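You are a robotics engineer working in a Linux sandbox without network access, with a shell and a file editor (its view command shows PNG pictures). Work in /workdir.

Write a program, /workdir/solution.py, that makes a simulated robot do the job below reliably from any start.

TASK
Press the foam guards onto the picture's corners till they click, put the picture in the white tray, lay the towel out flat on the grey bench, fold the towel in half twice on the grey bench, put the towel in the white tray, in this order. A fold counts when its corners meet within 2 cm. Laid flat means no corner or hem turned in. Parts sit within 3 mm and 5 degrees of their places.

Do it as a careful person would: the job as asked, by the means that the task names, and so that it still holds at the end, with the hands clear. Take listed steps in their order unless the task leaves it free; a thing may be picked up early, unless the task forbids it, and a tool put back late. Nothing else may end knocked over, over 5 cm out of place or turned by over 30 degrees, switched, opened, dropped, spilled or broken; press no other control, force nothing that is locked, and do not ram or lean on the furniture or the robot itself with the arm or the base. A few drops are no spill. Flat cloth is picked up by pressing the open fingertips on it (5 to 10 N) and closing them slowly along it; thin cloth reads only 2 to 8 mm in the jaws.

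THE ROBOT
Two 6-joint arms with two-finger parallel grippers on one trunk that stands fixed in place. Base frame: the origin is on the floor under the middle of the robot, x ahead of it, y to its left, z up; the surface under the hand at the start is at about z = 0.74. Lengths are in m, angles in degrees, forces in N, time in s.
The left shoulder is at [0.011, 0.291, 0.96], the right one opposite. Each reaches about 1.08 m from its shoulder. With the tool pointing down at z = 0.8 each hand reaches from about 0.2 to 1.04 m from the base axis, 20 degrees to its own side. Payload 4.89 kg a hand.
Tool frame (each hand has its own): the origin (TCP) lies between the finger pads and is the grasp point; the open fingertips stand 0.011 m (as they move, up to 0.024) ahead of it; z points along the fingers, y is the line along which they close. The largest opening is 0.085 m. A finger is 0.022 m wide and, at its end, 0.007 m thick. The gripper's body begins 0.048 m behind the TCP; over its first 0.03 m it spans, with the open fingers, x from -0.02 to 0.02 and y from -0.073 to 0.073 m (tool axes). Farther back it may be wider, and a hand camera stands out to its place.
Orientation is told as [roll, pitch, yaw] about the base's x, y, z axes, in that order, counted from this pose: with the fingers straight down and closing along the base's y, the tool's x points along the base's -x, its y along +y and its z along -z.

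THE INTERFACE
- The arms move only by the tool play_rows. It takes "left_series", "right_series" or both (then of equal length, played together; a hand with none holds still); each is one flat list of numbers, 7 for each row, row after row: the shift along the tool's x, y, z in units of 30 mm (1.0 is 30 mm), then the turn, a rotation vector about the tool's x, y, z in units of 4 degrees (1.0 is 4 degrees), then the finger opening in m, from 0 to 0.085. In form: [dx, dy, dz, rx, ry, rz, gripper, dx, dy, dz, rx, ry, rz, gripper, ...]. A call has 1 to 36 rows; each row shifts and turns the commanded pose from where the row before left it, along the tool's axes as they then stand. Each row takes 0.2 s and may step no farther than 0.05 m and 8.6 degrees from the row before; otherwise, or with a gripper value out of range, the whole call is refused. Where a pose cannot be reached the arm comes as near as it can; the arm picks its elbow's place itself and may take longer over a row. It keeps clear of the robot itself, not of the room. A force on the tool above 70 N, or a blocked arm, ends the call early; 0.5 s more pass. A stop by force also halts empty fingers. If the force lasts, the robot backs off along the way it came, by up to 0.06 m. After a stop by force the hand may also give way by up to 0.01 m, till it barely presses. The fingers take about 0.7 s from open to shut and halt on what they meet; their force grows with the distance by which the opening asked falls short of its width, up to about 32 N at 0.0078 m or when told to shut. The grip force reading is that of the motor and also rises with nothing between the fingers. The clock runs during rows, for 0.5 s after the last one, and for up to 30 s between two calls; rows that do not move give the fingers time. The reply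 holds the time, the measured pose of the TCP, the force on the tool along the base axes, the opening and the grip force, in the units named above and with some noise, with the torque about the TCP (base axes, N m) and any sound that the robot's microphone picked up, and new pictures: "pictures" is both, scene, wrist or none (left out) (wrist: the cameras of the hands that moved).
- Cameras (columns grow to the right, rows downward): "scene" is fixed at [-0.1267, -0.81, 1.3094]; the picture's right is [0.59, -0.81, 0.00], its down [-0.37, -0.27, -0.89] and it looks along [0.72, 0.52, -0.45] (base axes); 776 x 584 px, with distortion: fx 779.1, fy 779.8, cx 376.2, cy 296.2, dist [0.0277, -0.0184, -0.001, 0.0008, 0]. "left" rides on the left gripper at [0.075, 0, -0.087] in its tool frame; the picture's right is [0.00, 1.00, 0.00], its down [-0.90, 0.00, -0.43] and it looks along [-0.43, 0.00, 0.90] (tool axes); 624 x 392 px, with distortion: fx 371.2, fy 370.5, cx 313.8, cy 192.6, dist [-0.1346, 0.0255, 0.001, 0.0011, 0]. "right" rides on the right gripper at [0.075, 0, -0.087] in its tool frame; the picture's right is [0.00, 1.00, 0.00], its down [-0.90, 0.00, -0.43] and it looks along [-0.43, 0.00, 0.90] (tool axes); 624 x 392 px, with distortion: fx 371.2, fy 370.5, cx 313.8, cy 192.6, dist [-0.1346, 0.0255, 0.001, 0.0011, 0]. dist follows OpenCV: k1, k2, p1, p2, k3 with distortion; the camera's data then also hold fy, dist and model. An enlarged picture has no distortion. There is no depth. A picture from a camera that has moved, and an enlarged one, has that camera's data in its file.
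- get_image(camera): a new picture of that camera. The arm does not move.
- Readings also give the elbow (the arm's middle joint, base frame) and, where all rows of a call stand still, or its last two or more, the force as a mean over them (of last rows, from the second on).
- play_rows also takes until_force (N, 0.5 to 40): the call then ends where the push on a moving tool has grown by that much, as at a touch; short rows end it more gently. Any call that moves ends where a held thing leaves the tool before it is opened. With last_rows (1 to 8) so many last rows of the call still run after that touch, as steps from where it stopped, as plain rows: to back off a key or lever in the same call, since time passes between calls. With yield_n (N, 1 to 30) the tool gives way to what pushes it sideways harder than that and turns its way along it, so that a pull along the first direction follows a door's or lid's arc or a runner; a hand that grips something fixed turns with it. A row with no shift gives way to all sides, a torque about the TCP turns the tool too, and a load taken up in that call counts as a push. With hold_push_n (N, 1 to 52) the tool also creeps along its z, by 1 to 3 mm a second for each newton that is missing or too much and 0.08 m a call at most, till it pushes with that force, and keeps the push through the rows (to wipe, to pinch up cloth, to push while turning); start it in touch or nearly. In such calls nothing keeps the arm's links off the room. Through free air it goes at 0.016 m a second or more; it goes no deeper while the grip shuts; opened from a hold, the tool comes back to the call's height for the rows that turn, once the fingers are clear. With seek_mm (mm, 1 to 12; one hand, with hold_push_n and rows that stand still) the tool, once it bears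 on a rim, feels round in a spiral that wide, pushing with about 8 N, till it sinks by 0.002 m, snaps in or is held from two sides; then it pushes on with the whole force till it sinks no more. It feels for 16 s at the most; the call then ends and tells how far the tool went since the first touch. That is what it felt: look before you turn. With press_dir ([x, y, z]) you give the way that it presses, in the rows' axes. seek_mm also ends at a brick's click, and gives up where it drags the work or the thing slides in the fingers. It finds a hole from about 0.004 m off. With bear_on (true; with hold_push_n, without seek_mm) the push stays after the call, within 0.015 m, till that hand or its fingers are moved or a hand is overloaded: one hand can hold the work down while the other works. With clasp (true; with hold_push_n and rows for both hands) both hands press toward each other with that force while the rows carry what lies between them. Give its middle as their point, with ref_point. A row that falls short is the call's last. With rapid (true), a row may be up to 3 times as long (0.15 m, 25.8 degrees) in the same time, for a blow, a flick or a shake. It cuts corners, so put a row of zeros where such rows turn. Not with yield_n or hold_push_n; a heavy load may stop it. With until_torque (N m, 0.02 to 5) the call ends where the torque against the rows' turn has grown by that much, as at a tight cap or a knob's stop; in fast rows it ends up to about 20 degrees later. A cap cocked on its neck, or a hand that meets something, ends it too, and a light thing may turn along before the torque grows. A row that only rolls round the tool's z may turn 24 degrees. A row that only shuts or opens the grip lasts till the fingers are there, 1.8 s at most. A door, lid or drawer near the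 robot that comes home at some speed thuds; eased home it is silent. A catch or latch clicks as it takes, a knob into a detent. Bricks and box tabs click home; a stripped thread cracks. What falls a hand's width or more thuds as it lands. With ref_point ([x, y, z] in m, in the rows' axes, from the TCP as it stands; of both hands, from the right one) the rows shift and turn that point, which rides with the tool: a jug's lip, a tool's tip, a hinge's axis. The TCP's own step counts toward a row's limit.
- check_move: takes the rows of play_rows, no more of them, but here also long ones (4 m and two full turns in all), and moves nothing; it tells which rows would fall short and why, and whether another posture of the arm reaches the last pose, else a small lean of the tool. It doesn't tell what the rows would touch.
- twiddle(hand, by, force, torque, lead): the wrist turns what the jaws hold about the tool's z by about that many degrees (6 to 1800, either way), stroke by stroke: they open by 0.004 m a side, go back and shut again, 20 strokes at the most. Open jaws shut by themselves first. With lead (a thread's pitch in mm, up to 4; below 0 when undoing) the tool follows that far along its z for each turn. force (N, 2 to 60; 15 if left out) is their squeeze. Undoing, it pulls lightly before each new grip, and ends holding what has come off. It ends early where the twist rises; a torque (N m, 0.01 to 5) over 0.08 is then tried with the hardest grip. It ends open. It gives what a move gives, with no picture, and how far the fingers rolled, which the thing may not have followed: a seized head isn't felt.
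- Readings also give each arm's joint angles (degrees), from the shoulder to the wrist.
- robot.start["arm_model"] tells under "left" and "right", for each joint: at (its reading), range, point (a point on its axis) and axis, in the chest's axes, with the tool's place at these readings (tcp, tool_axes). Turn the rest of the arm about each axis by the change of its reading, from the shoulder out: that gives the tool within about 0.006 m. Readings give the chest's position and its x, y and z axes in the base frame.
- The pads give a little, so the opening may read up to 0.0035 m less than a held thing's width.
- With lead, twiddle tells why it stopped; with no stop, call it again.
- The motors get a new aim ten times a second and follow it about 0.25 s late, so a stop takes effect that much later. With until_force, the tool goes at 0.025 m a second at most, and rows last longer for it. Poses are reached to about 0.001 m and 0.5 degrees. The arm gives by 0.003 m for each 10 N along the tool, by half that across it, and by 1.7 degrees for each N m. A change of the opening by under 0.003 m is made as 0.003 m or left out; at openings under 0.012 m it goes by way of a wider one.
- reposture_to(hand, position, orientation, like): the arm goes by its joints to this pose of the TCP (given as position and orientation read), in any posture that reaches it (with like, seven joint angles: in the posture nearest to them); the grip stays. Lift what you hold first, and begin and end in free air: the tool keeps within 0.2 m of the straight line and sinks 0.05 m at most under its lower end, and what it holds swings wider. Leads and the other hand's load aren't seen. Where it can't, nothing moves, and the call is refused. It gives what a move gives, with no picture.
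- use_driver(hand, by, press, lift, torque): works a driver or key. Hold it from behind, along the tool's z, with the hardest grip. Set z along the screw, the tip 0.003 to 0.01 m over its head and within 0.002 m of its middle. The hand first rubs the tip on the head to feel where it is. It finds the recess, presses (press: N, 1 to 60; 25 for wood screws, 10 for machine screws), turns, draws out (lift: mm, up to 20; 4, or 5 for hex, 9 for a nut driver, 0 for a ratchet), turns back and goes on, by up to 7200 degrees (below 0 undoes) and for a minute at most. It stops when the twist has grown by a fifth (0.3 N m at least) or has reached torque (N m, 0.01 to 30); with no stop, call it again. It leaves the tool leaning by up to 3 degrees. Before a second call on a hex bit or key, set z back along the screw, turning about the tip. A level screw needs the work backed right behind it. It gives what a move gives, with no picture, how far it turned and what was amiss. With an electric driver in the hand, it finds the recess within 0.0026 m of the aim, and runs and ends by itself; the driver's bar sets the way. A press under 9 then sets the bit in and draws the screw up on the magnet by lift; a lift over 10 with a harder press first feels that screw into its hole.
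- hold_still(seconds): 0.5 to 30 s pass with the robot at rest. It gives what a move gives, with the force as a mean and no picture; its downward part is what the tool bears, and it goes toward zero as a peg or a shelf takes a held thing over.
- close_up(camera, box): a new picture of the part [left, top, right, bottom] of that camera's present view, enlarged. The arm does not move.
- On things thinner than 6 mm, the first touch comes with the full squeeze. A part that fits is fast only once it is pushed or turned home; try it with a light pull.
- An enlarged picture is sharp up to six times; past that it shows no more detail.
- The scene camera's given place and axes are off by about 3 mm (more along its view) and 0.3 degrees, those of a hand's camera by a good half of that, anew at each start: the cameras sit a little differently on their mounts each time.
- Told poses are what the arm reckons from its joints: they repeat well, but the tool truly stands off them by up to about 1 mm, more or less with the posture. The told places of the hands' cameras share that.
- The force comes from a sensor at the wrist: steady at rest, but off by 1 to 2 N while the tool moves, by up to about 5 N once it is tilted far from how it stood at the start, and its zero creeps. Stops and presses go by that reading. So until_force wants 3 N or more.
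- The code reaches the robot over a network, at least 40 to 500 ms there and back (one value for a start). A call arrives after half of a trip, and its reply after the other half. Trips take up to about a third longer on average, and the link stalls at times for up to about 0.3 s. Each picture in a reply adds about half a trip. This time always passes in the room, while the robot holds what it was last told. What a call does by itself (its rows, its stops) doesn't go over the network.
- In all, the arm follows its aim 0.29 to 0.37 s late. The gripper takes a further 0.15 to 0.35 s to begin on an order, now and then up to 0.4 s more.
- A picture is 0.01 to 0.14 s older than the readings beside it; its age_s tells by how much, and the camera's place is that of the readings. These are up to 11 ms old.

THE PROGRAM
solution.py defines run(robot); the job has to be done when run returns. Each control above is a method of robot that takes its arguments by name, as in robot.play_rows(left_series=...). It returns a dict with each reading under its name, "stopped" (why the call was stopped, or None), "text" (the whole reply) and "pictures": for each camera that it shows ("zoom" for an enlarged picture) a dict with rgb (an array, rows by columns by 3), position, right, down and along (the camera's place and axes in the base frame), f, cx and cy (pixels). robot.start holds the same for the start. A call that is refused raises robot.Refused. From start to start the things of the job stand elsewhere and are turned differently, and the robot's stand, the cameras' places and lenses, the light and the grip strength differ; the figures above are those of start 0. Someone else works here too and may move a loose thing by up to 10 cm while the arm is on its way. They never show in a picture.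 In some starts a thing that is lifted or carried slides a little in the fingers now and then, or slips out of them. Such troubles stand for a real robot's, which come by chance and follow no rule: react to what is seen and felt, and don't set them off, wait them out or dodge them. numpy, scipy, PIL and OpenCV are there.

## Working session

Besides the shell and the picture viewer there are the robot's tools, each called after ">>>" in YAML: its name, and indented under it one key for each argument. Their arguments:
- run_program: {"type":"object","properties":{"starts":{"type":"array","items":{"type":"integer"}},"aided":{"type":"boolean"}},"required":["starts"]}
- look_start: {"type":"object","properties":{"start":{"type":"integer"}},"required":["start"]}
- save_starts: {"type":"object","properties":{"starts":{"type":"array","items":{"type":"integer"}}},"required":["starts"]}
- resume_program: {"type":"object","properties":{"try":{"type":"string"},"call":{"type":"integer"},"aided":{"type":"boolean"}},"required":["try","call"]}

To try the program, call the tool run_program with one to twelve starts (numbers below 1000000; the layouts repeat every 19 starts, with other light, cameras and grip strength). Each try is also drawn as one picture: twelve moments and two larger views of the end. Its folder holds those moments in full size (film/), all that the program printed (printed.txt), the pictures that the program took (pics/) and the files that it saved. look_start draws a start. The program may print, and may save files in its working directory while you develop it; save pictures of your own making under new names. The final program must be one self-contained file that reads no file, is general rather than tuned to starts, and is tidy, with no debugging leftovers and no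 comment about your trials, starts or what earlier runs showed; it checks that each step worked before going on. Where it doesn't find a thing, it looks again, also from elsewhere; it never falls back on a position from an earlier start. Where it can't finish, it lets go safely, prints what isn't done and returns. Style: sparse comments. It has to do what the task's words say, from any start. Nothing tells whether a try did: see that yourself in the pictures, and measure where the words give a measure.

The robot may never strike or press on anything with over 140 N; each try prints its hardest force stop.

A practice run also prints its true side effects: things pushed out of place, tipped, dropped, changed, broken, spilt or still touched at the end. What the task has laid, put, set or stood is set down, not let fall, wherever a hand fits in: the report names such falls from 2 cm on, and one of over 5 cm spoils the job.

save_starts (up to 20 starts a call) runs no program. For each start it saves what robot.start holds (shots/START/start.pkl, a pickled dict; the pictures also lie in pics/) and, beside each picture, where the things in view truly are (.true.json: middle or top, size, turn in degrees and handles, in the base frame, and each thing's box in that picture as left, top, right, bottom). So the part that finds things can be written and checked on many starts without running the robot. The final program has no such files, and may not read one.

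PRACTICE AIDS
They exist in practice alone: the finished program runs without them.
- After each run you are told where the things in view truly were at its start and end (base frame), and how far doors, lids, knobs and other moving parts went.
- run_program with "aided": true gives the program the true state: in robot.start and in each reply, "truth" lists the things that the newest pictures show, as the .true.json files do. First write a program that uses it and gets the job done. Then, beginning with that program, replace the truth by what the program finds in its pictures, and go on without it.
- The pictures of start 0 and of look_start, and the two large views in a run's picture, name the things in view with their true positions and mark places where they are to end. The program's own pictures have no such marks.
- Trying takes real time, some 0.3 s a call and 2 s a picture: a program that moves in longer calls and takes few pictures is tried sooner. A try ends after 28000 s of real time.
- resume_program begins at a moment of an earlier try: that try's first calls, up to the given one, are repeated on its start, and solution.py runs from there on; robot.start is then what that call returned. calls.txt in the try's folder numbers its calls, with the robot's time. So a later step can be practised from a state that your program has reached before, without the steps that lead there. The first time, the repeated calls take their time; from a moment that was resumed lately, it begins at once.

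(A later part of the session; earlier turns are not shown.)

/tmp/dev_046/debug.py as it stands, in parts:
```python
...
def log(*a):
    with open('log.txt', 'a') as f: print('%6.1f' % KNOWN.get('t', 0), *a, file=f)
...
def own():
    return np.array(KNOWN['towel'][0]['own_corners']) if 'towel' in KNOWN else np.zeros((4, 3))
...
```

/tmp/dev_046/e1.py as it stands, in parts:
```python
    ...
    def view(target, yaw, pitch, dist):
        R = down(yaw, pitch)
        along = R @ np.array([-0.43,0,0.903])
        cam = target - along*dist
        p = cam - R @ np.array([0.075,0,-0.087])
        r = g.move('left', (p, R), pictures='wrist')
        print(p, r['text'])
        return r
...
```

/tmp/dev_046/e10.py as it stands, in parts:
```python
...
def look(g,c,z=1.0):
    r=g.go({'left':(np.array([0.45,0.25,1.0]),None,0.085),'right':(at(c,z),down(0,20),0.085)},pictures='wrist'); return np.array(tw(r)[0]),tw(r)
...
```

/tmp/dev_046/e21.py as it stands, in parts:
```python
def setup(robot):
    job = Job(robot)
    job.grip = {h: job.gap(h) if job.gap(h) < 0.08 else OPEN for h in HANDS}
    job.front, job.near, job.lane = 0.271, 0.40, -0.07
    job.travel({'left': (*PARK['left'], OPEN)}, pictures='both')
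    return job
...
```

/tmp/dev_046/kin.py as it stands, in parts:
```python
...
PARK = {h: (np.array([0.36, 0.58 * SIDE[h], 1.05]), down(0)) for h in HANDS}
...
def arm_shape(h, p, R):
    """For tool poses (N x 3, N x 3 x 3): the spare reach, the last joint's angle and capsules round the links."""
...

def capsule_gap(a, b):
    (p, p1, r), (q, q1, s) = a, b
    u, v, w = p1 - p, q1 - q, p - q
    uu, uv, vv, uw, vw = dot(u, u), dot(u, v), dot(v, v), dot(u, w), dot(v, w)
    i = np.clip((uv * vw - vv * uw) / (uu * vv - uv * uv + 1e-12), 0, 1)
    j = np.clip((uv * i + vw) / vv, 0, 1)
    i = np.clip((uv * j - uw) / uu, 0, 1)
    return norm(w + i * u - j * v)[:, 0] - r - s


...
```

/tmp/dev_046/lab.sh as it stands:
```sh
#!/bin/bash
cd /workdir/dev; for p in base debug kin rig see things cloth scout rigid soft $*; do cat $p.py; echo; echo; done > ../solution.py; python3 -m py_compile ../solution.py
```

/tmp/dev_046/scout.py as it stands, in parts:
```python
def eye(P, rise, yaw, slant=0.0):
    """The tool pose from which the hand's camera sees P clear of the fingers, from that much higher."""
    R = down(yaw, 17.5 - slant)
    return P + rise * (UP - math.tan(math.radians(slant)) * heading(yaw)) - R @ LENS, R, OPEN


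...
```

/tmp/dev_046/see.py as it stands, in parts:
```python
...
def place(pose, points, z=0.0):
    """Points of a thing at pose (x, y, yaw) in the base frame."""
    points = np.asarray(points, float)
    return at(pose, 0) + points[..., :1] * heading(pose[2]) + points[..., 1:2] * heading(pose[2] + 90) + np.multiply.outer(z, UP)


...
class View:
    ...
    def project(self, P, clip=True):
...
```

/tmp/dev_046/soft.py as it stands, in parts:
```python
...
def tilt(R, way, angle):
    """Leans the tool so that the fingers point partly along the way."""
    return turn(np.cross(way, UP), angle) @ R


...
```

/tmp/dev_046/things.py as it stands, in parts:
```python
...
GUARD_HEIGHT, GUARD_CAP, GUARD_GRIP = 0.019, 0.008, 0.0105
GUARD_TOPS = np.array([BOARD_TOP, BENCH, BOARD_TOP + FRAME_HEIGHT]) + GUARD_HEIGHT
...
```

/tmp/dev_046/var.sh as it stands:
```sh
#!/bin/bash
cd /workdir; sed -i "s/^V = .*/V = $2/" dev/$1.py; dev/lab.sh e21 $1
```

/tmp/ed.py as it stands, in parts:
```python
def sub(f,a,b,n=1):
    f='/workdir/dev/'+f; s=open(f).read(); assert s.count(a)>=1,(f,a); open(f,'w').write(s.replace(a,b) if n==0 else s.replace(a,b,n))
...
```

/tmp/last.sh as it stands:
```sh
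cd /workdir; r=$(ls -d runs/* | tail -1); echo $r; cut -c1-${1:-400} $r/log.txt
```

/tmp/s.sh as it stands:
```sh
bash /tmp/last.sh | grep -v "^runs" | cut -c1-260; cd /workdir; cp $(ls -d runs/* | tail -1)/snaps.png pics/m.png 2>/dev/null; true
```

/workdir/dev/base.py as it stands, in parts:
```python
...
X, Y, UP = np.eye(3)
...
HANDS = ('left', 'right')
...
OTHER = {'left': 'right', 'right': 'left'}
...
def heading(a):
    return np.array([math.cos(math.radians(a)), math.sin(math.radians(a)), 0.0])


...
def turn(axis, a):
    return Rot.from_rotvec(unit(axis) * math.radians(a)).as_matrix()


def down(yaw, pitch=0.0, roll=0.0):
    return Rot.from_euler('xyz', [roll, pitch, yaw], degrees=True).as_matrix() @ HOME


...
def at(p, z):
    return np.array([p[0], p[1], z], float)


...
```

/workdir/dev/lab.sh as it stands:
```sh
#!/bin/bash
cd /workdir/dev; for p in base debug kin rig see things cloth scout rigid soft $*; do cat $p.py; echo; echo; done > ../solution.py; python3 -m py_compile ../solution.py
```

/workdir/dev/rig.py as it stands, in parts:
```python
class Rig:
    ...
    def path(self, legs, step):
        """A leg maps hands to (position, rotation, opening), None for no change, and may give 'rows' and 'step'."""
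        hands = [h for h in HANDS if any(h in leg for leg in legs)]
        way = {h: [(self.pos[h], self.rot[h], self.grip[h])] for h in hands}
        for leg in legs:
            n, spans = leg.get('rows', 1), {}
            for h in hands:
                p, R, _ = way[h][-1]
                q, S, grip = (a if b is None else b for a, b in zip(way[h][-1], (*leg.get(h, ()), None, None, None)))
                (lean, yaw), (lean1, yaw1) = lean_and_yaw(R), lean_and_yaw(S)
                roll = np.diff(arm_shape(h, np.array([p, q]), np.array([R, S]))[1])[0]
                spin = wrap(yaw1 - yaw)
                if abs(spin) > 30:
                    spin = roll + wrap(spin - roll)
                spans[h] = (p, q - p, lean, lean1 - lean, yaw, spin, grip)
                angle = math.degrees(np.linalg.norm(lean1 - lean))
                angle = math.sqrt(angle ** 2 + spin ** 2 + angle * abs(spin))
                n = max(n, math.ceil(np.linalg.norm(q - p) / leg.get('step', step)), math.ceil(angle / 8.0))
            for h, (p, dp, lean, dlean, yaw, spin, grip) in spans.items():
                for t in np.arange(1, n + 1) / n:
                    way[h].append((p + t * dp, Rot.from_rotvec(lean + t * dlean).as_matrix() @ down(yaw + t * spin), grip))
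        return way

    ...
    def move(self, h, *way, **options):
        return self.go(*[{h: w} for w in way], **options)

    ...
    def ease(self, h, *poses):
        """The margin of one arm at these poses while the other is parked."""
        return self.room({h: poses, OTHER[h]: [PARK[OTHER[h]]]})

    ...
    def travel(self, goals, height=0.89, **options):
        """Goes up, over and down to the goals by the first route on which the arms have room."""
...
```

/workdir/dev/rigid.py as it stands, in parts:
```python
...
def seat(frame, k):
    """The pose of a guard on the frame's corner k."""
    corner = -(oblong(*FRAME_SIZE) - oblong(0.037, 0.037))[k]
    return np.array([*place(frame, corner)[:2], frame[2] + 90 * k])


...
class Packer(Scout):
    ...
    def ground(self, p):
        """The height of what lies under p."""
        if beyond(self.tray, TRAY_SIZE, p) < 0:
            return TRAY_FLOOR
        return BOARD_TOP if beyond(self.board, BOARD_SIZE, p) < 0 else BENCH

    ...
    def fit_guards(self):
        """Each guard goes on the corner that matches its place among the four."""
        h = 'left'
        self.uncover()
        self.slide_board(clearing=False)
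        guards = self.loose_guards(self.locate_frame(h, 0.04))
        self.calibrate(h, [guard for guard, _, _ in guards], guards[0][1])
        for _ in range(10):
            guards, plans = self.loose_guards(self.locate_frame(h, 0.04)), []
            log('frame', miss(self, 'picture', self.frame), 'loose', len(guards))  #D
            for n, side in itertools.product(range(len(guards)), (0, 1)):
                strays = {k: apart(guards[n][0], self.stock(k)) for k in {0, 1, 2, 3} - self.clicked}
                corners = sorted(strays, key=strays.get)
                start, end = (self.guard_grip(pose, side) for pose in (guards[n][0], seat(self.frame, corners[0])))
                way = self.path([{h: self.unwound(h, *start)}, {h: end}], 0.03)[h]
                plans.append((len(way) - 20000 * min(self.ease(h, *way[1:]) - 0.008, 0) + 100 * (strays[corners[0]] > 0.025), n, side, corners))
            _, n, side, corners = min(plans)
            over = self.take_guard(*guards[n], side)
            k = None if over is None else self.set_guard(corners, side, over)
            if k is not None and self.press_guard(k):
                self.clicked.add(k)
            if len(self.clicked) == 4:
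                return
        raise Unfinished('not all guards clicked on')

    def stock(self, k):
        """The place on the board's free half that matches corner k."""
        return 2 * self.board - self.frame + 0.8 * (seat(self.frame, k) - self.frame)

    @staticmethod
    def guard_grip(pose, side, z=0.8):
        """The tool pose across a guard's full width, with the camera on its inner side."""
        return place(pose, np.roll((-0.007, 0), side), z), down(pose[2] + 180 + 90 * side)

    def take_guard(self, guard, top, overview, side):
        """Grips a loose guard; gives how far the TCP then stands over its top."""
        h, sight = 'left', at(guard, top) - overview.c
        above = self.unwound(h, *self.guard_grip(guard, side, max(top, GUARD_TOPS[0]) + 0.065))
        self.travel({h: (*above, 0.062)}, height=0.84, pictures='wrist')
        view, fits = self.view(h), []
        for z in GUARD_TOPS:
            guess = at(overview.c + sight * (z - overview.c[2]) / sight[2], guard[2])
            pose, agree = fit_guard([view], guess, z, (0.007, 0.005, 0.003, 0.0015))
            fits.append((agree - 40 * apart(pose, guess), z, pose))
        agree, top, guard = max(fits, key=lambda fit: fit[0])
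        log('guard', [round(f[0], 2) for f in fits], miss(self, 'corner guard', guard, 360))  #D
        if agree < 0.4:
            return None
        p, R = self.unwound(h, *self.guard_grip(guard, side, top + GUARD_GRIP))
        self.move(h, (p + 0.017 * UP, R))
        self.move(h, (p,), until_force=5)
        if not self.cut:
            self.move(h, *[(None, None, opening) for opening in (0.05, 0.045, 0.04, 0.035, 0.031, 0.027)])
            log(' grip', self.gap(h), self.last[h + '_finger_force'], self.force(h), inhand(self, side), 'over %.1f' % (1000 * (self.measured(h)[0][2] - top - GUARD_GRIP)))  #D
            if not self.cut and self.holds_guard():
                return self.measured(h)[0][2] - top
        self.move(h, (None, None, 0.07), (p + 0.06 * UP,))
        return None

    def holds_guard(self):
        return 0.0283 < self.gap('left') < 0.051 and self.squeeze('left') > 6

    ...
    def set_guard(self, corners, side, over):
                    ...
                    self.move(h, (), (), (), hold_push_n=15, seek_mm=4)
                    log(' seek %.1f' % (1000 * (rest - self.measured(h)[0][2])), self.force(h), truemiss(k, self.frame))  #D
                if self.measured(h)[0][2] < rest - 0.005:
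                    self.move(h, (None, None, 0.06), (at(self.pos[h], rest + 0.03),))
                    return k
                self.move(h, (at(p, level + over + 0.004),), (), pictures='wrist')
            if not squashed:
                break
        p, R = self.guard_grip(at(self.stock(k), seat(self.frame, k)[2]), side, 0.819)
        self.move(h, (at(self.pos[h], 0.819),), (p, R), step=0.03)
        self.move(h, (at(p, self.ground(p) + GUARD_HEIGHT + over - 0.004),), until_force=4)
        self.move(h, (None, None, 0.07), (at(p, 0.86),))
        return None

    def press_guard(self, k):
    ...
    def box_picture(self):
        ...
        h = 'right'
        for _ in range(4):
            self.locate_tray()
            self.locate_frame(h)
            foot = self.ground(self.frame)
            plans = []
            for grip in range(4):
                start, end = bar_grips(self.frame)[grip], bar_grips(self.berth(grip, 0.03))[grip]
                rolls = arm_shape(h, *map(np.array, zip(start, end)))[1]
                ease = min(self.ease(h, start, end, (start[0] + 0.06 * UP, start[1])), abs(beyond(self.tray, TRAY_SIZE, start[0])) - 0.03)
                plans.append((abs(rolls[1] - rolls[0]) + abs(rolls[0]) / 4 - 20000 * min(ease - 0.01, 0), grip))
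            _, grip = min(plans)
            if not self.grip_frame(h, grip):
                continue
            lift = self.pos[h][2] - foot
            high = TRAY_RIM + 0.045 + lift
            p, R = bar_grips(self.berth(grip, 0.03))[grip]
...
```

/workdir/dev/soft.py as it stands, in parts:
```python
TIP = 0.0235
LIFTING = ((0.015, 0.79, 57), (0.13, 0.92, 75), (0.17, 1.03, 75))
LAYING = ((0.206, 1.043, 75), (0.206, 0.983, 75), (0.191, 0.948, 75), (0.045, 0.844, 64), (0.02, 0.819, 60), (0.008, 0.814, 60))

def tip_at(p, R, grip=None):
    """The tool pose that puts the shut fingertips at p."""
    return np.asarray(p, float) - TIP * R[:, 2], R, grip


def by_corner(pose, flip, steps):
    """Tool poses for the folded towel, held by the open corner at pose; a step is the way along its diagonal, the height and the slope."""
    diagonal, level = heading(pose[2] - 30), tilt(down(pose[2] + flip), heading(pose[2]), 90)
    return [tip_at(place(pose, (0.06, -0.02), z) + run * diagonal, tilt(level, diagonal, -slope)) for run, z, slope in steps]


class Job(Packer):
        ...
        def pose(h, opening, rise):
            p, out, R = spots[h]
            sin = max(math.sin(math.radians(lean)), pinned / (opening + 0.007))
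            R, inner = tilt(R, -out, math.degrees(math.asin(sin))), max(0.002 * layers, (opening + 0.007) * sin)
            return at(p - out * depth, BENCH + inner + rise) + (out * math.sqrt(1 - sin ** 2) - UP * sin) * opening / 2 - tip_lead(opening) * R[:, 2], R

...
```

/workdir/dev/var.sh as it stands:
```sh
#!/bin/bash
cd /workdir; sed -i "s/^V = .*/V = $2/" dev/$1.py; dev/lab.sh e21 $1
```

```bash
cd /workdir/dev; cat /tmp/ed.py; cat /tmp/fo.py; python3 - <<'P'
exec(open('/tmp/ed.py').read())
sub('soft.py','''LIFTING = ((0.015, 0.79, 57), (0.13, 0.92, 75), (0.17, 1.03, 75))
LAYING = ((0.206, 1.043, 75), (0.206, 0.983, 75), (0.191, 0.948, 75), (0.045, 0.844, 64), (0.02, 0.819, 60), (0.008, 0.814, 60))''',
'''LIFTING = ((0.015, 0.79, 4), (0.13, 0.92, 18), (0.17, 1.03, 18))
LAYING = ((0.206, 1.043, 18), (0.206, 0.983, 18), (0.191, 0.948, 18), (0.045, 0.844, 7), (0.02, 0.819, 5), (0.008, 0.814, 3))''')
sub('soft.py','''a step is the way along its diagonal, the height and the slope."""
    diagonal, level = heading(pose[2] - 30), tilt(down(pose[2] + flip), heading(pose[2]), 90)
    return [tip_at(place(pose, (0.06, -0.02), z) + run * diagonal, tilt(level, diagonal, -slope)) for run, z, slope in steps]''',
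'''a step is the way along its diagonal, the height and the lean back."""
    diagonal, gripped = heading(pose[2] - 30), tilt(down(pose[2] + flip), heading(pose[2]), 33)
    return [tip_at(place(pose, (0.06, -0.02), z) + run * diagonal, tilt(gripped, diagonal, -lean)) for run, z, lean in steps]''')
sub('rig.py','''    @staticmethod
    def unwound(h, p, R):
        """The pose, turned a little where the last joint would be near its stop."""
        roll = arm_shape(h, p[None], R[None])[1][0]
        return p, turn(UP, np.clip(roll, -168, 168) - roll) @ R

''','')
sub('kin.py','''def capsule_gap(a, b):''','''def last_joint(h, p, R):
    return arm_shape(h, p[None], R[None])[1][0]


def capsule_gap(a, b):''')
sub('rig.py','''roll = np.diff(arm_shape(h, np.array([p, q]), np.array([R, S]))[1])[0]''','''roll = last_joint(h, q, S) - last_joint(h, p, R)''')
sub('rigid.py','''                way = self.path([{h: self.unwound(h, *start)}, {h: end}], 0.03)[h]
                plans.append((len(way) - 20000 * min(self.ease(h, *way[1:]) - 0.008, 0) + 100 * (strays[corners[0]] > 0.025), n, side, corners))
            _, n, side, corners = min(plans)
            over = self.take_guard(*guards[n], side)
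''','''                wound = abs(last_joint(h, *start)) > 170
                way = self.path([{h: start}] * (not wound) + [{h: end}], 0.03)[h]
                cost = len(way) - 20000 * min(self.ease(h, *way[1:]) - 0.008, 0) + 100 * (strays[corners[0]] > 0.025) + 150 * wound
                plans.append((cost, n, side, corners, wound))
            _, n, side, corners, wound = min(plans)
            if wound:
                self.turn_guard(*guards[n], 1 - side)
                continue
            over = self.take_guard(*guards[n], side)
''')
sub('rigid.py','''        above = self.unwound(h, *self.guard_grip(guard, side, max(top, GUARD_TOPS[0]) + 0.065))
        self.travel({h: (*above, 0.062)}, height=0.84, pictures='wrist')''','''        self.travel({h: (*self.guard_grip(guard, side, max(top, GUARD_TOPS[0]) + 0.065), 0.062)}, height=0.84, pictures='wrist')''')
sub('rigid.py','''        p, R = self.unwound(h, *self.guard_grip(guard, side, top + GUARD_GRIP))''','''        p, R = self.guard_grip(guard, side, top + GUARD_GRIP)''')
sub('rigid.py','''    def holds_guard(self):''','''    def put_guard(self, pose, side, over):
        h, (p, R) = 'left', self.guard_grip(pose, side, 0.819)
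        self.move(h, (at(self.pos[h], 0.819),), (p, R), step=0.03)
        self.move(h, (at(p, self.ground(p) + GUARD_HEIGHT + over - 0.004),), until_force=4)
        self.move(h, (None, None, 0.07), (), (at(p, 0.86),))

    def turn_guard(self, guard, top, overview, side):
        """Turns a guard on its spot, for when the grip that suits its corner is beyond the wrist's stop."""
        over = self.take_guard(guard, top, overview, side)
        if over is not None:
            self.put_guard(guard - math.copysign(40, last_joint('left', *self.guard_grip(guard, side))) * UP, side, over)

    def holds_guard(self):''')
sub('rigid.py','''        p, R = self.guard_grip(at(self.stock(k), seat(self.frame, k)[2]), side, 0.819)
        self.move(h, (at(self.pos[h], 0.819),), (p, R), step=0.03)
        self.move(h, (at(p, self.ground(p) + GUARD_HEIGHT + over - 0.004),), until_force=4)
        self.move(h, (None, None, 0.07), (at(p, 0.86),))
        return None
''','''        self.put_guard(at(self.stock(k), seat(self.frame, k)[2]), side, over)
        return None
''')
sub('rigid.py','''                rolls = arm_shape(h, *map(np.array, zip(start, end)))[1]''','''                rolls = last_joint(h, *start), last_joint(h, *end)''')
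P
grep -n unwound *.py | grep -v '^e[0-9]'; ./lab.sh e19; python3 /tmp/fo.py 060
```

```text
def sub(f,a,b,n=1):
    f='/workdir/dev/'+f; s=open(f).read(); assert s.count(a)>=1,(f,a); open(f,'w').write(s.replace(a,b) if n==0 else s.replace(a,b,n))
def cut(f,a,b,new):
    f='/workdir/dev/'+f; s=open(f).read(); i=s.index(a); j=len(s) if b is None else s.index(b,i); open(f,'w').write(s[:i]+new+s[j:])
import sys,json,glob,re,numpy as np
np.set_printoptions(suppress=True,linewidth=200)
rows=[]
for d in [x for a in sys.argv[1:] for x in sorted(glob.glob('/workdir/runs/%s_start*'%a))]:
    try: L=open(d+'/log.txt').read().split('\n'); T=[json.loads(l) for l in open(d+'/truth.jsonl')]
    except Exception: continue
    def tow(t):
        r=[x for e in T if e['t']<=t+0.06 for x in e['truth'] if x['name']=='towel']
        return np.array(r[-1]['own_corners'])*1000
    out=d.split('/')[-1].ljust(14); ids=None
    for l in L:
        w=l.split()
        if len(w)<2: continue
        if w[1]=='flat?':
            F=tow(float(w[0])); c=F.mean(0); ids=[int(np.argmax((F-c)[:,:2]@v)) for v in ((-1,1),(1,1),(1,-1),(-1,-1))]  # NL FL FR NR
            e=F[ids[1]]-F[ids[0]]; a=np.arctan2(e[1],e[0]); R=np.array([[np.cos(a),-np.sin(a)],[np.sin(a),np.cos(a)]])
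        if w[1]=='scoop' and ids: out+=' g'+','.join('%.1f'%(float(x)*1000) for x in re.findall(r'\(([0-9.]+),',l))
        if w[1]=='FOLD1':
            C=tow(float(w[0]))[ids]; l1=(C[1]-C[0])[:2]@R; r1=(C[2]-C[3])[:2]@R
            out+=' id%d%d F1 L%3.0f %3.0f R%3.0f %3.0f z%2.0f %2.0f |'%(ids[0],ids[1],*l1,*r1,C[1,2]-740,C[2,2]-740)
        if w[1]=='FOLD2':
            C=tow(float(w[0]))[ids]; D=(C[1:]-C[0])[:,:2]@R; sp=max(np.linalg.norm((a-b)[:2]) for a in C for b in C)
            out+=' F2 '+' '.join('(%3.0f %3.0f)'%tuple(x) for x in D)+' S%2.0f |'%sp; rows.append([*l1,*r1,*D.ravel()])
        if w[1]=='BOXED':
            C=tow(float(w[0]))[ids]; b=np.radians(float(w[2])); D2=(C[1:]-C[0])[:,:2]@np.array([[np.cos(b),-np.sin(b)],[np.sin(b),np.cos(b)]]); sp=max(np.linalg.norm((a-b)[:2]) for a in C for b in C)
            out+=' d '+' '.join('(%3.0f %3.0f)'%tuple(x) for x in D2-D)+' S%2.0f'%sp
    print(out)
if rows: print('mean',np.mean(rows,0).round(),'sd',np.std(rows,0).round())
060_start1     g4.4,4.4 id03 F1 L -2  -1 R  6  11 z13 19 | g8.5,6.1 F2 ( -1  -1) (  2  -3) ( -2  -8) S 8 | g12.2 d ( -6  -3) (-14  -9) (-20 -18) S34
060_start10    g4.5,4.5 id21 F1 L  8   3 R -1  11 z20 14 | g10.4,6.1 F2 (  5   4) (  9   8) (  9  -4) S12 | g11.5 d ( -6  -2) (-11  -8) (-16 -21) S27
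060_start11    g4.3,4.3 id21 F1 L  4   3 R  6   2 z13 16 | g10.8,7.6 F2 (  4   3) (  6  17) (  1   5) S18 | g12.4 d ( -9  -3) (-14  -5) (-18 -12) S21
060_start12    g6.0,6.8 id21 F1 L -3   1 R-19  11 z17  9 | g9.6,4.7 F2 ( -4   2) ( -7   2) ( 17  -8) S26 | g10.4 d ( -8  -7) (-11 -11) (-23 -20) S28
060_start13    g4.5,4.5 id21 F1 L -2  -4 R  1   6 z18 16 | g8.0,7.0 F2 ( -4  -3) ( -3   1) ( -1 -10) S11 | g12.2 d ( -8  -1) (-13 -15) (-17 -24) S38
060_start14    g6.0,6.8 id21 F1 L -0   4 R -1  10 z17 18 | g10.8,7.2 F2 ( -0   5) (  9   8) (  9  -4) S13 | g12.7 d ( -5   0) (-17  -4) (-16 -18) S27
060_start15    g6.5,4.8 id21 F1 L  1  -1 R  2   8 z16 12 | g9.2,8.0 F2 (  0  -1) (  2   5) (  0  -9) S14 | g12.8 d ( -6  -6) (-10 -10) (-14 -24) S35
060_start16    g7.5,7.5 id21 F1 L -2   3 R-11  12 z16 17 | g7.5,10.0 F2 ( -1   3) ( -0  15) ( 17   6) S20 | g13.2 d (-11  -1) (-13  -2) (-23  -7) S18
060_start17   
060_start3     g4.6,4.6 id21 F1 L -1   5 R -0   9 z14 17 | g6.8,4.6 F2 ( -2   6) (  3   2) (  8 -10) S19 | g12.9 d ( -4  -7) ( -7 -11) (-14 -23) S33
060_start5     g4.5,6.4 id03 F1 L  3   1 R  5  11 z10 23 | g9.5,8.4 F2 (  4   1) (  4   5) (  7   1) S 7 | g13.7 d (-22  -6) (-21  -5) (-31 -19) S30
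060_start9     g4.8,6.4 id21 F1 L -2   2 R -3   7 z15 15 | g9.2,6.7 F2 ( -3   2) (  6  14) ( 10   0) S15 | g13.2 d (-11   2) (-19  -6) (-26 -11) S20
mean [ 0.  1. -2.  9. -0.  2.  3.  7.  7. -4.] sd [3. 3. 7. 3. 3. 3. 5. 6. 6. 6.]
```

```bash
cd /workdir/dev; cat > e36.py <<'P'
def run(robot):
    job = setup(robot); h = 'right'
    job.look(h, (0.55, -0.2, 0.75), 0.45, 0)
    C = own(); c = C[C[:, 2].argmin()]
    log((C * 1000).round())
    S = []
    for yaw, slant, rise in ((0, 0, 0.2), (-45, 35, 0.17), (-45, 55, 0.12), (-90, 50, 0.13), (0, 40, 0.15), (-90, 0, 0.2)):
        P = at(c, 0.75) + (0.01, -0.01, 0)
        hh = 'left' if slant else 'right'
        pose = eye(P, rise, yaw, slant)
        log(yaw, slant, [job.ease(k, pose) for k in HANDS])
        hh = max(HANDS, key=lambda k: job.ease(k, pose))
        job.travel({hh: pose, OTHER[hh]: PARK[OTHER[hh]]}, pictures='wrist')
        v = job.view(hh); u = v.project(P[None])[0] if hasattr(v, 'project') else (312, 140)
        z = robot.close_up(camera=hh, box=[int(u[0] - 90), int(u[1] - 70), int(u[0] + 90), int(u[1] + 70)])['pictures']['zoom']['rgb']
        S.append(cv2.resize(np.ascontiguousarray(z[..., :3]), (450, 350), interpolation=cv2.INTER_AREA))
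    cv2.imwrite('snaps.png', np.vstack([np.hstack(S[i:i + 3]) for i in range(0, len(S), 3)])[..., ::-1])
V = 0
P
cat see.py; ./var.sh e36 0
```

```text
EITHER, AROUND, BODY = range(3)


def ramp(x, low, high):
    return np.clip((x - low) / (high - low), 0, 1).astype(np.float32)


def oblong(a, b):
    return np.array([[a, b], [-a, b], [-a, -b], [a, -b]]) / 2


def place(pose, points, z=0.0):
    """Points of a thing at pose (x, y, yaw) in the base frame."""
    points = np.asarray(points, float)
    return at(pose, 0) + points[..., :1] * heading(pose[2]) + points[..., 1:2] * heading(pose[2] + 90) + np.multiply.outer(z, UP)


def local(pose, P):
    return (np.asarray(P, float)[..., :2] - pose[:2]) @ np.array([heading(pose[2])[:2], heading(pose[2] + 90)[:2]]).T


def tip_lead(gap):
    """How far the fingertips stand ahead of the TCP."""
    return 0.011 + 0.05715 * (math.sqrt(1 - ((gap / 2 - 0.0049) / 0.05715) ** 2) - 0.753)


class View:
    """A hand camera's picture with its colours sorted out."""

    def __init__(self, pic, tool, gap, white=None, mount=np.zeros(6)):
        self.rgb = np.ascontiguousarray(pic['rgb'][..., :3]).astype(np.uint8)
        self.c = np.array(pic['position'], float)
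        u, _, vt = np.linalg.svd(np.array([pic['right'], pic['down'], pic['along']], float))
        self.c += mount[:3] @ u @ vt
        self.A = Rot.from_rotvec(-mount[3:]).as_matrix() @ u @ vt
        self.K = np.array([[pic['f'], 0, pic['cx']], [0, pic.get('fy', pic['f']), pic['cy']], [0, 0, 1.0]])
        self.dist = np.array(pic['dist'] if pic.get('dist') is not None else [0.0] * 5, float)
        self.free = self.beside_fingers(tool, gap)
        soft = cv2.GaussianBlur(self.rgb.astype(np.float32), (0, 0), 0.8) + 4
        self.white = self.bench_colour(soft) if white is None else white
        r, g, b = cv2.split(soft / self.white.astype(np.float32))
        rg, gb = np.log(r / g), np.log(g / b)
        self.light = (r + g + b) / 3
        self.warm = rg + gb
        self.cool = b - r
        self.rusty = ramp(rg, -0.08, 0.3)
        self.red = ramp(rg - gb, 0.2, 0.4)
        self.blue = ramp(self.cool, 0.4, 0.6) * ramp(self.warm, -0.4, -0.6)
        self.brown = ramp(rg, 0.05, 0.2) * (1 - self.red) * ramp(gb, 0.5, 0.4)
        self.grey = ramp(np.hypot(rg, gb), 0.2, 0.12) * ramp(self.light, 0.5, 0.72)
        near = cv2.GaussianBlur(self.red, (0, 0), 10) + 1e-4
        self.cream = ramp(self.light * near / (cv2.GaussianBlur(r * self.red, (0, 0), 10) + 2e-4), 0.88, 1.06) * (1 - self.red)
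        self.dark = -self.light
        self.slate = np.maximum(ramp(self.light, 0.75, 0.6) * ramp(rg, 0.06, 0.0), self.blue)
        self.line = ramp(cv2.morphologyEx(np.log(self.light), cv2.MORPH_TOPHAT, np.ones((7, 7))), 0.02, 0.14)
        self.bare = self.free * (cv2.morphologyEx(self.red, cv2.MORPH_CLOSE, np.ones((15, 15))) < 0.5)
        self.plain = self.bare * (cv2.dilate(self.blue, np.ones((5, 5))) < 0.5)

    def beside_fingers(self, tool, gap):
        p, R = tool
        free = np.ones(self.rgb.shape[:2], np.float32)
        tip, y = tip_lead(gap), gap / 2
        pad = [(0.013, y - 0.001, tip + 0.002), (0.013, y + 0.010, tip + 0.002), (0.013, y - 0.001, tip - 0.04), (0.013, y + 0.017, tip - 0.04)]
        link = [(0.016, y - 0.001, tip - 0.036), (0.016, y + 0.027, tip - 0.03), (0.02, 0.012 + y / 3, -0.035), (0.02, 0.045 + y * 0.7, -0.035)]
        for side in (1, -1):
            for part in (pad, link):
                uv = self.project(p + np.array([(s * a, side * b, c) for a, b, c in part for s in (1, -1)]) @ R.T, clip=False)
                cv2.fillConvexPoly(free, cv2.convexHull(np.int32(uv.round())), 0)
        return free

    def bench_colour(self, soft):
        px = soft[self.free > 0][::7]
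        px = px[px.mean(1) > np.percentile(px.mean(1), 35)]
        tint = np.log(px[:, :2] / px[:, 1:])
        count, xs, ys = np.histogram2d(*tint.T, bins=50, range=[[-0.2, 0.3]] * 2)
        i, j = np.unravel_index(np.argmax(cv2.GaussianBlur(count, (0, 0), 2)), count.shape)
        return np.median(px[np.hypot(tint[:, 0] - xs[i], tint[:, 1] - ys[j]) < 0.05], 0)

    def project(self, P, clip=True):
        q = (np.asarray(P, float) - self.c) @ self.A.T
        z = np.maximum(q[..., 2], 1e-6)
        x, y = q[..., 0] / z, q[..., 1] / z
        r2 = x * x + y * y
        k1, k2, p1, p2, k3 = self.dist
        off = ((q[..., 2] < 0.01) | (r2 > 1.6)) & clip
        r2 = np.minimum(r2, 1.6)
        k = 1 + r2 * (k1 + r2 * (k2 + r2 * k3))
        u = (x * k + 2 * p1 * x * y + p2 * (r2 + 2 * x * x)) * self.K[0, 0] + self.K[0, 2]
        v = (y * k + p1 * (r2 + 2 * y * y) + 2 * p2 * x * y) * self.K[1, 1] + self.K[1, 2]
        return np.stack([np.where(off, -1e4, u), np.where(off, -1e4, v)], -1)

    def sample(self, P, layer):
        uv = self.project(P).astype(np.float32)
        return cv2.remap(getattr(self, layer), uv[..., 0], uv[..., 1], cv2.INTER_LINEAR)


class Chart:
    """A level sheet at height z on which views are drawn; rows run along x, columns along y."""

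    def __init__(self, views, centre, half, res, z):
        self.views, self.res, self.z = views, res, z
        half = np.broadcast_to(half, 2)
        self.origin = np.asarray(centre, float)[:2] - half
        self.P = self.point(np.moveaxis(np.indices(np.int32(2 * half / res) + 1), 0, -1))

    def point(self, ij):
        xy = self.origin + np.asarray(ij, float) * self.res
        return np.concatenate([xy, np.full(xy.shape[:-1] + (1,), self.z)], -1)

    def pixels(self, P):
        return np.int32(np.round((np.asarray(P, float)[..., :2] - self.origin) / self.res))[..., ::-1].copy()

    def draw(self, layer, where='free'):
        total, seen = 0, 0
        for view in self.views:
            w = (view.sample(self.P, where) > 0.99) * ((view.c[2] - self.z) / np.linalg.norm(self.P - view.c, axis=-1)) ** 8
            total, seen = total + w * view.sample(self.P, layer), seen + w
        return (total / np.maximum(seen, 1e-9)).astype(np.float32), (seen > 0).astype(np.float32)


def search(chart, image, seen, shape, yaws, count=1):
    """The poses at which the shape's body stands out most from its surround, each with its contrast.
    A shape is a list of outlines, the outermost first, each labelled BODY, AROUND or EITHER."""
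    n = int(np.linalg.norm(shape[0][0], axis=1).max() / chart.res) + 1
    best, best_yaw = np.full(image.shape, -9.0, np.float32), np.zeros(image.shape)
    for yaw in yaws:
        stencil = np.zeros((2 * n + 1, 2 * n + 1), np.uint8)
        for outline, label in shape:
            ij = place((0, 0, yaw), outline)[:, 1::-1] / chart.res + n
            cv2.fillPoly(stencil, [np.int32(ij * 16)], label, shift=4)
        means, share = [], 1.0
        for label in (BODY, AROUND):
            k = np.float32(stencil == label)
            k /= k.sum()
            part = np.maximum(cv2.filter2D(seen, -1, k, borderType=cv2.BORDER_CONSTANT), 1e-3)
            means.append(cv2.filter2D(image * seen, -1, k, borderType=cv2.BORDER_CONSTANT) / part)
            share = share * np.minimum(part / 0.75, 1)
        score = (means[0] - means[1]) * share
        best_yaw[score > best] = yaw
        best = np.maximum(best, score)
    found = []
    for _ in range(count):
        ij = np.unravel_index(np.argmax(best), best.shape)
        found.append((np.array([*chart.point(ij)[:2], best_yaw[ij]]), float(best[ij])))
        best[np.linalg.norm(chart.P - chart.P[ij], axis=-1) < 0.6 * np.ptp(shape[1][0], axis=0).min()] = -9
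    return found


def refine(views, layer, pose, edges, reaches, least, where='free'):
    """Fits the pose to the steps down in a layer across edges (from, to, top z, foot z; the thing on their left).
    Gives the pose and the share of the edges in sight that agree."""
    points, normals, heights = [], [], []
    for a, b, top, foot in edges:
        a, b = np.array(a, float), np.array(b, float)
        for t in np.linspace(0, 1, int(np.linalg.norm(b - a) / 0.002) + 2):
            points.append(a + t * (b - a))
            normals.append(unit([b[1] - a[1], a[0] - b[0]]))
            heights.append((top, foot))
    points, normals, heights = np.array(points), np.array(normals), np.array(heights)
    pose, agree = np.array(pose, float), 0.0
    for reach in reaches:
        n = place((0, 0, pose[2]), normals)
        offsets = np.linspace(-1, 1, 41) * (reach + 0.002)
        k = max(1, round(0.0012 / (offsets[1] - offsets[0])))
        rows, misses, weights, shown = [], [], [], 0
        for view in views:
            facing = np.sum((view.c - place(pose, points)) * n, 1) > 0
            P = place(pose, points, np.where(facing, heights[:, 1], heights[:, 0]))
            lines = P[:, None] + offsets[:, None] * n[:, None]
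            profile = cv2.GaussianBlur(view.sample(lines, layer), (2 * k + 1, 1), 0)
            step = profile[:, :-2 * k] - profile[:, 2 * k:]
            peak = np.maximum(step - 0.7 * step.max(1, keepdims=True), 0) + 1e-9
            peak *= np.abs(np.arange(step.shape[1]) - step.argmax(1)[:, None]) <= 2 * k
            clear = view.sample(lines, where).min(1) > 0.99
            shown += clear.sum()
            arm = P - at(pose, 0)
            rows.append(np.c_[n[:, :2], arm[:, 0] * n[:, 1] - arm[:, 1] * n[:, 0]])
            misses.append(peak @ offsets[k:-k] / (peak.sum(1) + 1e-12))
            weights.append(clear * ramp(step.max(1), least / 2, least * 1.5))
        J, miss, weight = np.vstack(rows), np.concatenate(misses), np.concatenate(weights)
        change = np.zeros(3)
        for scale in (reach, reach / 2, reach / 4, reach / 4):
            w = weight / (1 + ((miss - J @ change) / scale) ** 2) ** 2
            change = np.linalg.solve(J.T @ (J * w[:, None]) + np.diag([0.3, 0.3, 0.0003]), J.T @ (w * miss))
        pose += [change[0], change[1], math.degrees(change[2])]
        agree = np.sum((weight > 0.5) & (np.abs(miss - J @ change) < 0.6 * reach)) / max(shown, 0.3 * len(points))
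    return pose, agree
```

>>> resume_program:
  try: "060_start3"
  call: 129
  aided: true

```text
start 3: the program ran to its end; ended at 423 s after 14 calls; force stops 0; side effects: none; picture: runs/066_start3/film.png
truly, at the start (base frame, m): corner guard middle [0.686, -0.038, 0.763], turned 10.0 degrees; corner guard middle [0.673, 0.037, 0.763], turned 10.0 degrees; corner guard middle [0.784, -0.022, 0.763], turned 10.0 degrees; corner guard middle [0.772, 0.053, 0.763], turned 10.0 degrees; picture middle [0.701, 0.171, 0.764], turned 10.0 degrees; white tray top [0.612, -0.447, 0.744], turned -73.0 degrees; towel middle [0.555, -0.164, 0.762], its own corners [[0.523, -0.2, 0.743], [0.628, -0.254, 0.743], [0.55, -0.016, 0.744], [0.426, -0.171, 0.743]], 27% lying open; grey bench top [0.82, -0.17, 0.74], turned -90.0 degrees; white tray middle [0.612, -0.447, 0.767], turned -73.0 degrees; picture board middle [0.714, 0.094, 0.749], turned 10.0 degrees
truly, at the end (base frame, m): corner guard middle [0.615, -0.513, 0.763], turned 106.0 degrees; corner guard middle [0.525, -0.54, 0.762], turned 16.0 degrees; corner guard middle [0.577, -0.385, 0.763], turned -164.0 degrees; corner guard middle [0.488, -0.412, 0.763], turned -74.0 degrees; picture middle [0.551, -0.462, 0.754], turned 107.0 degrees; white tray top [0.612, -0.447, 0.744], turned -73.0 degrees; towel middle [0.55, 0.032, 0.752], its own corners [[0.449, 0.101, 0.756], [0.444, 0.105, 0.748], [0.446, 0.099, 0.743], [0.454, 0.089, 0.763]], 27% lying open; grey bench top [0.82, -0.17, 0.74], turned -90.0 degrees; picture board middle [0.517, 0.342, 0.749], turned 9.0 degrees; white tray middle [0.612, -0.447, 0.767], turned -73.0 degrees
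```

```bash
bash /tmp/s.sh
```

```text
 392.8 tight route -0.002 {'right': array([ 0.59, -0.22,  1.09])}
 395.2 [[449. 101. 756.]
 [444. 105. 748.]
 [446.  99. 743.]
 [454.  89. 763.]]
 395.2 0 0 [0.12171655773750072, 0.12171655773750072]
 399.1 -45 35 [0.12171655773750072, 0.07927257503788135]
 402.9 -45 55 [0.025573611976715475, 0.06585683839793645]
 408.0 -90 50 [0.08674161038304393, 0.028125765107573898]
 413.1 0 40 [0.12171655773750072, 0.12171655773750072]
 417.8 -90 0 [0.11996168864375428, 0.05110473158659994]
```

View /workdir/pics/m.png

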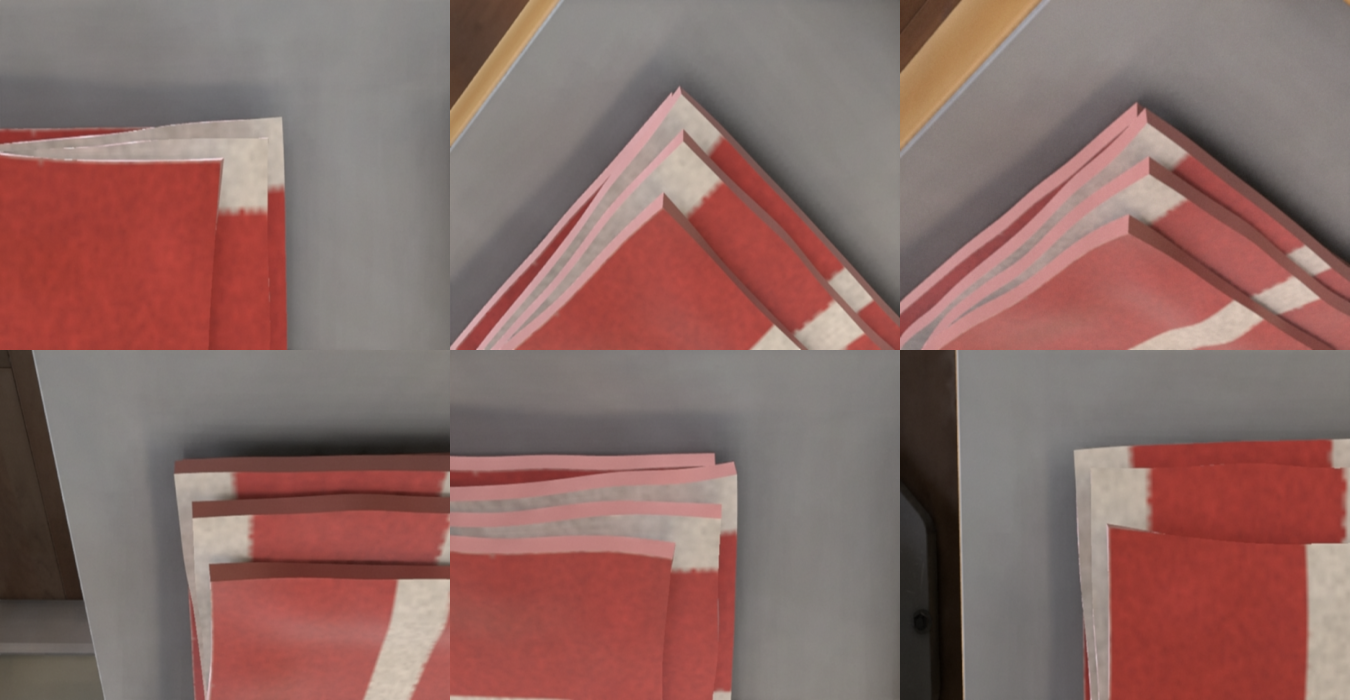

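```bash
cd /workdir; dev/lab.sh e19; cp -r dev /tmp/dev_067
```

```text
(no output)
```

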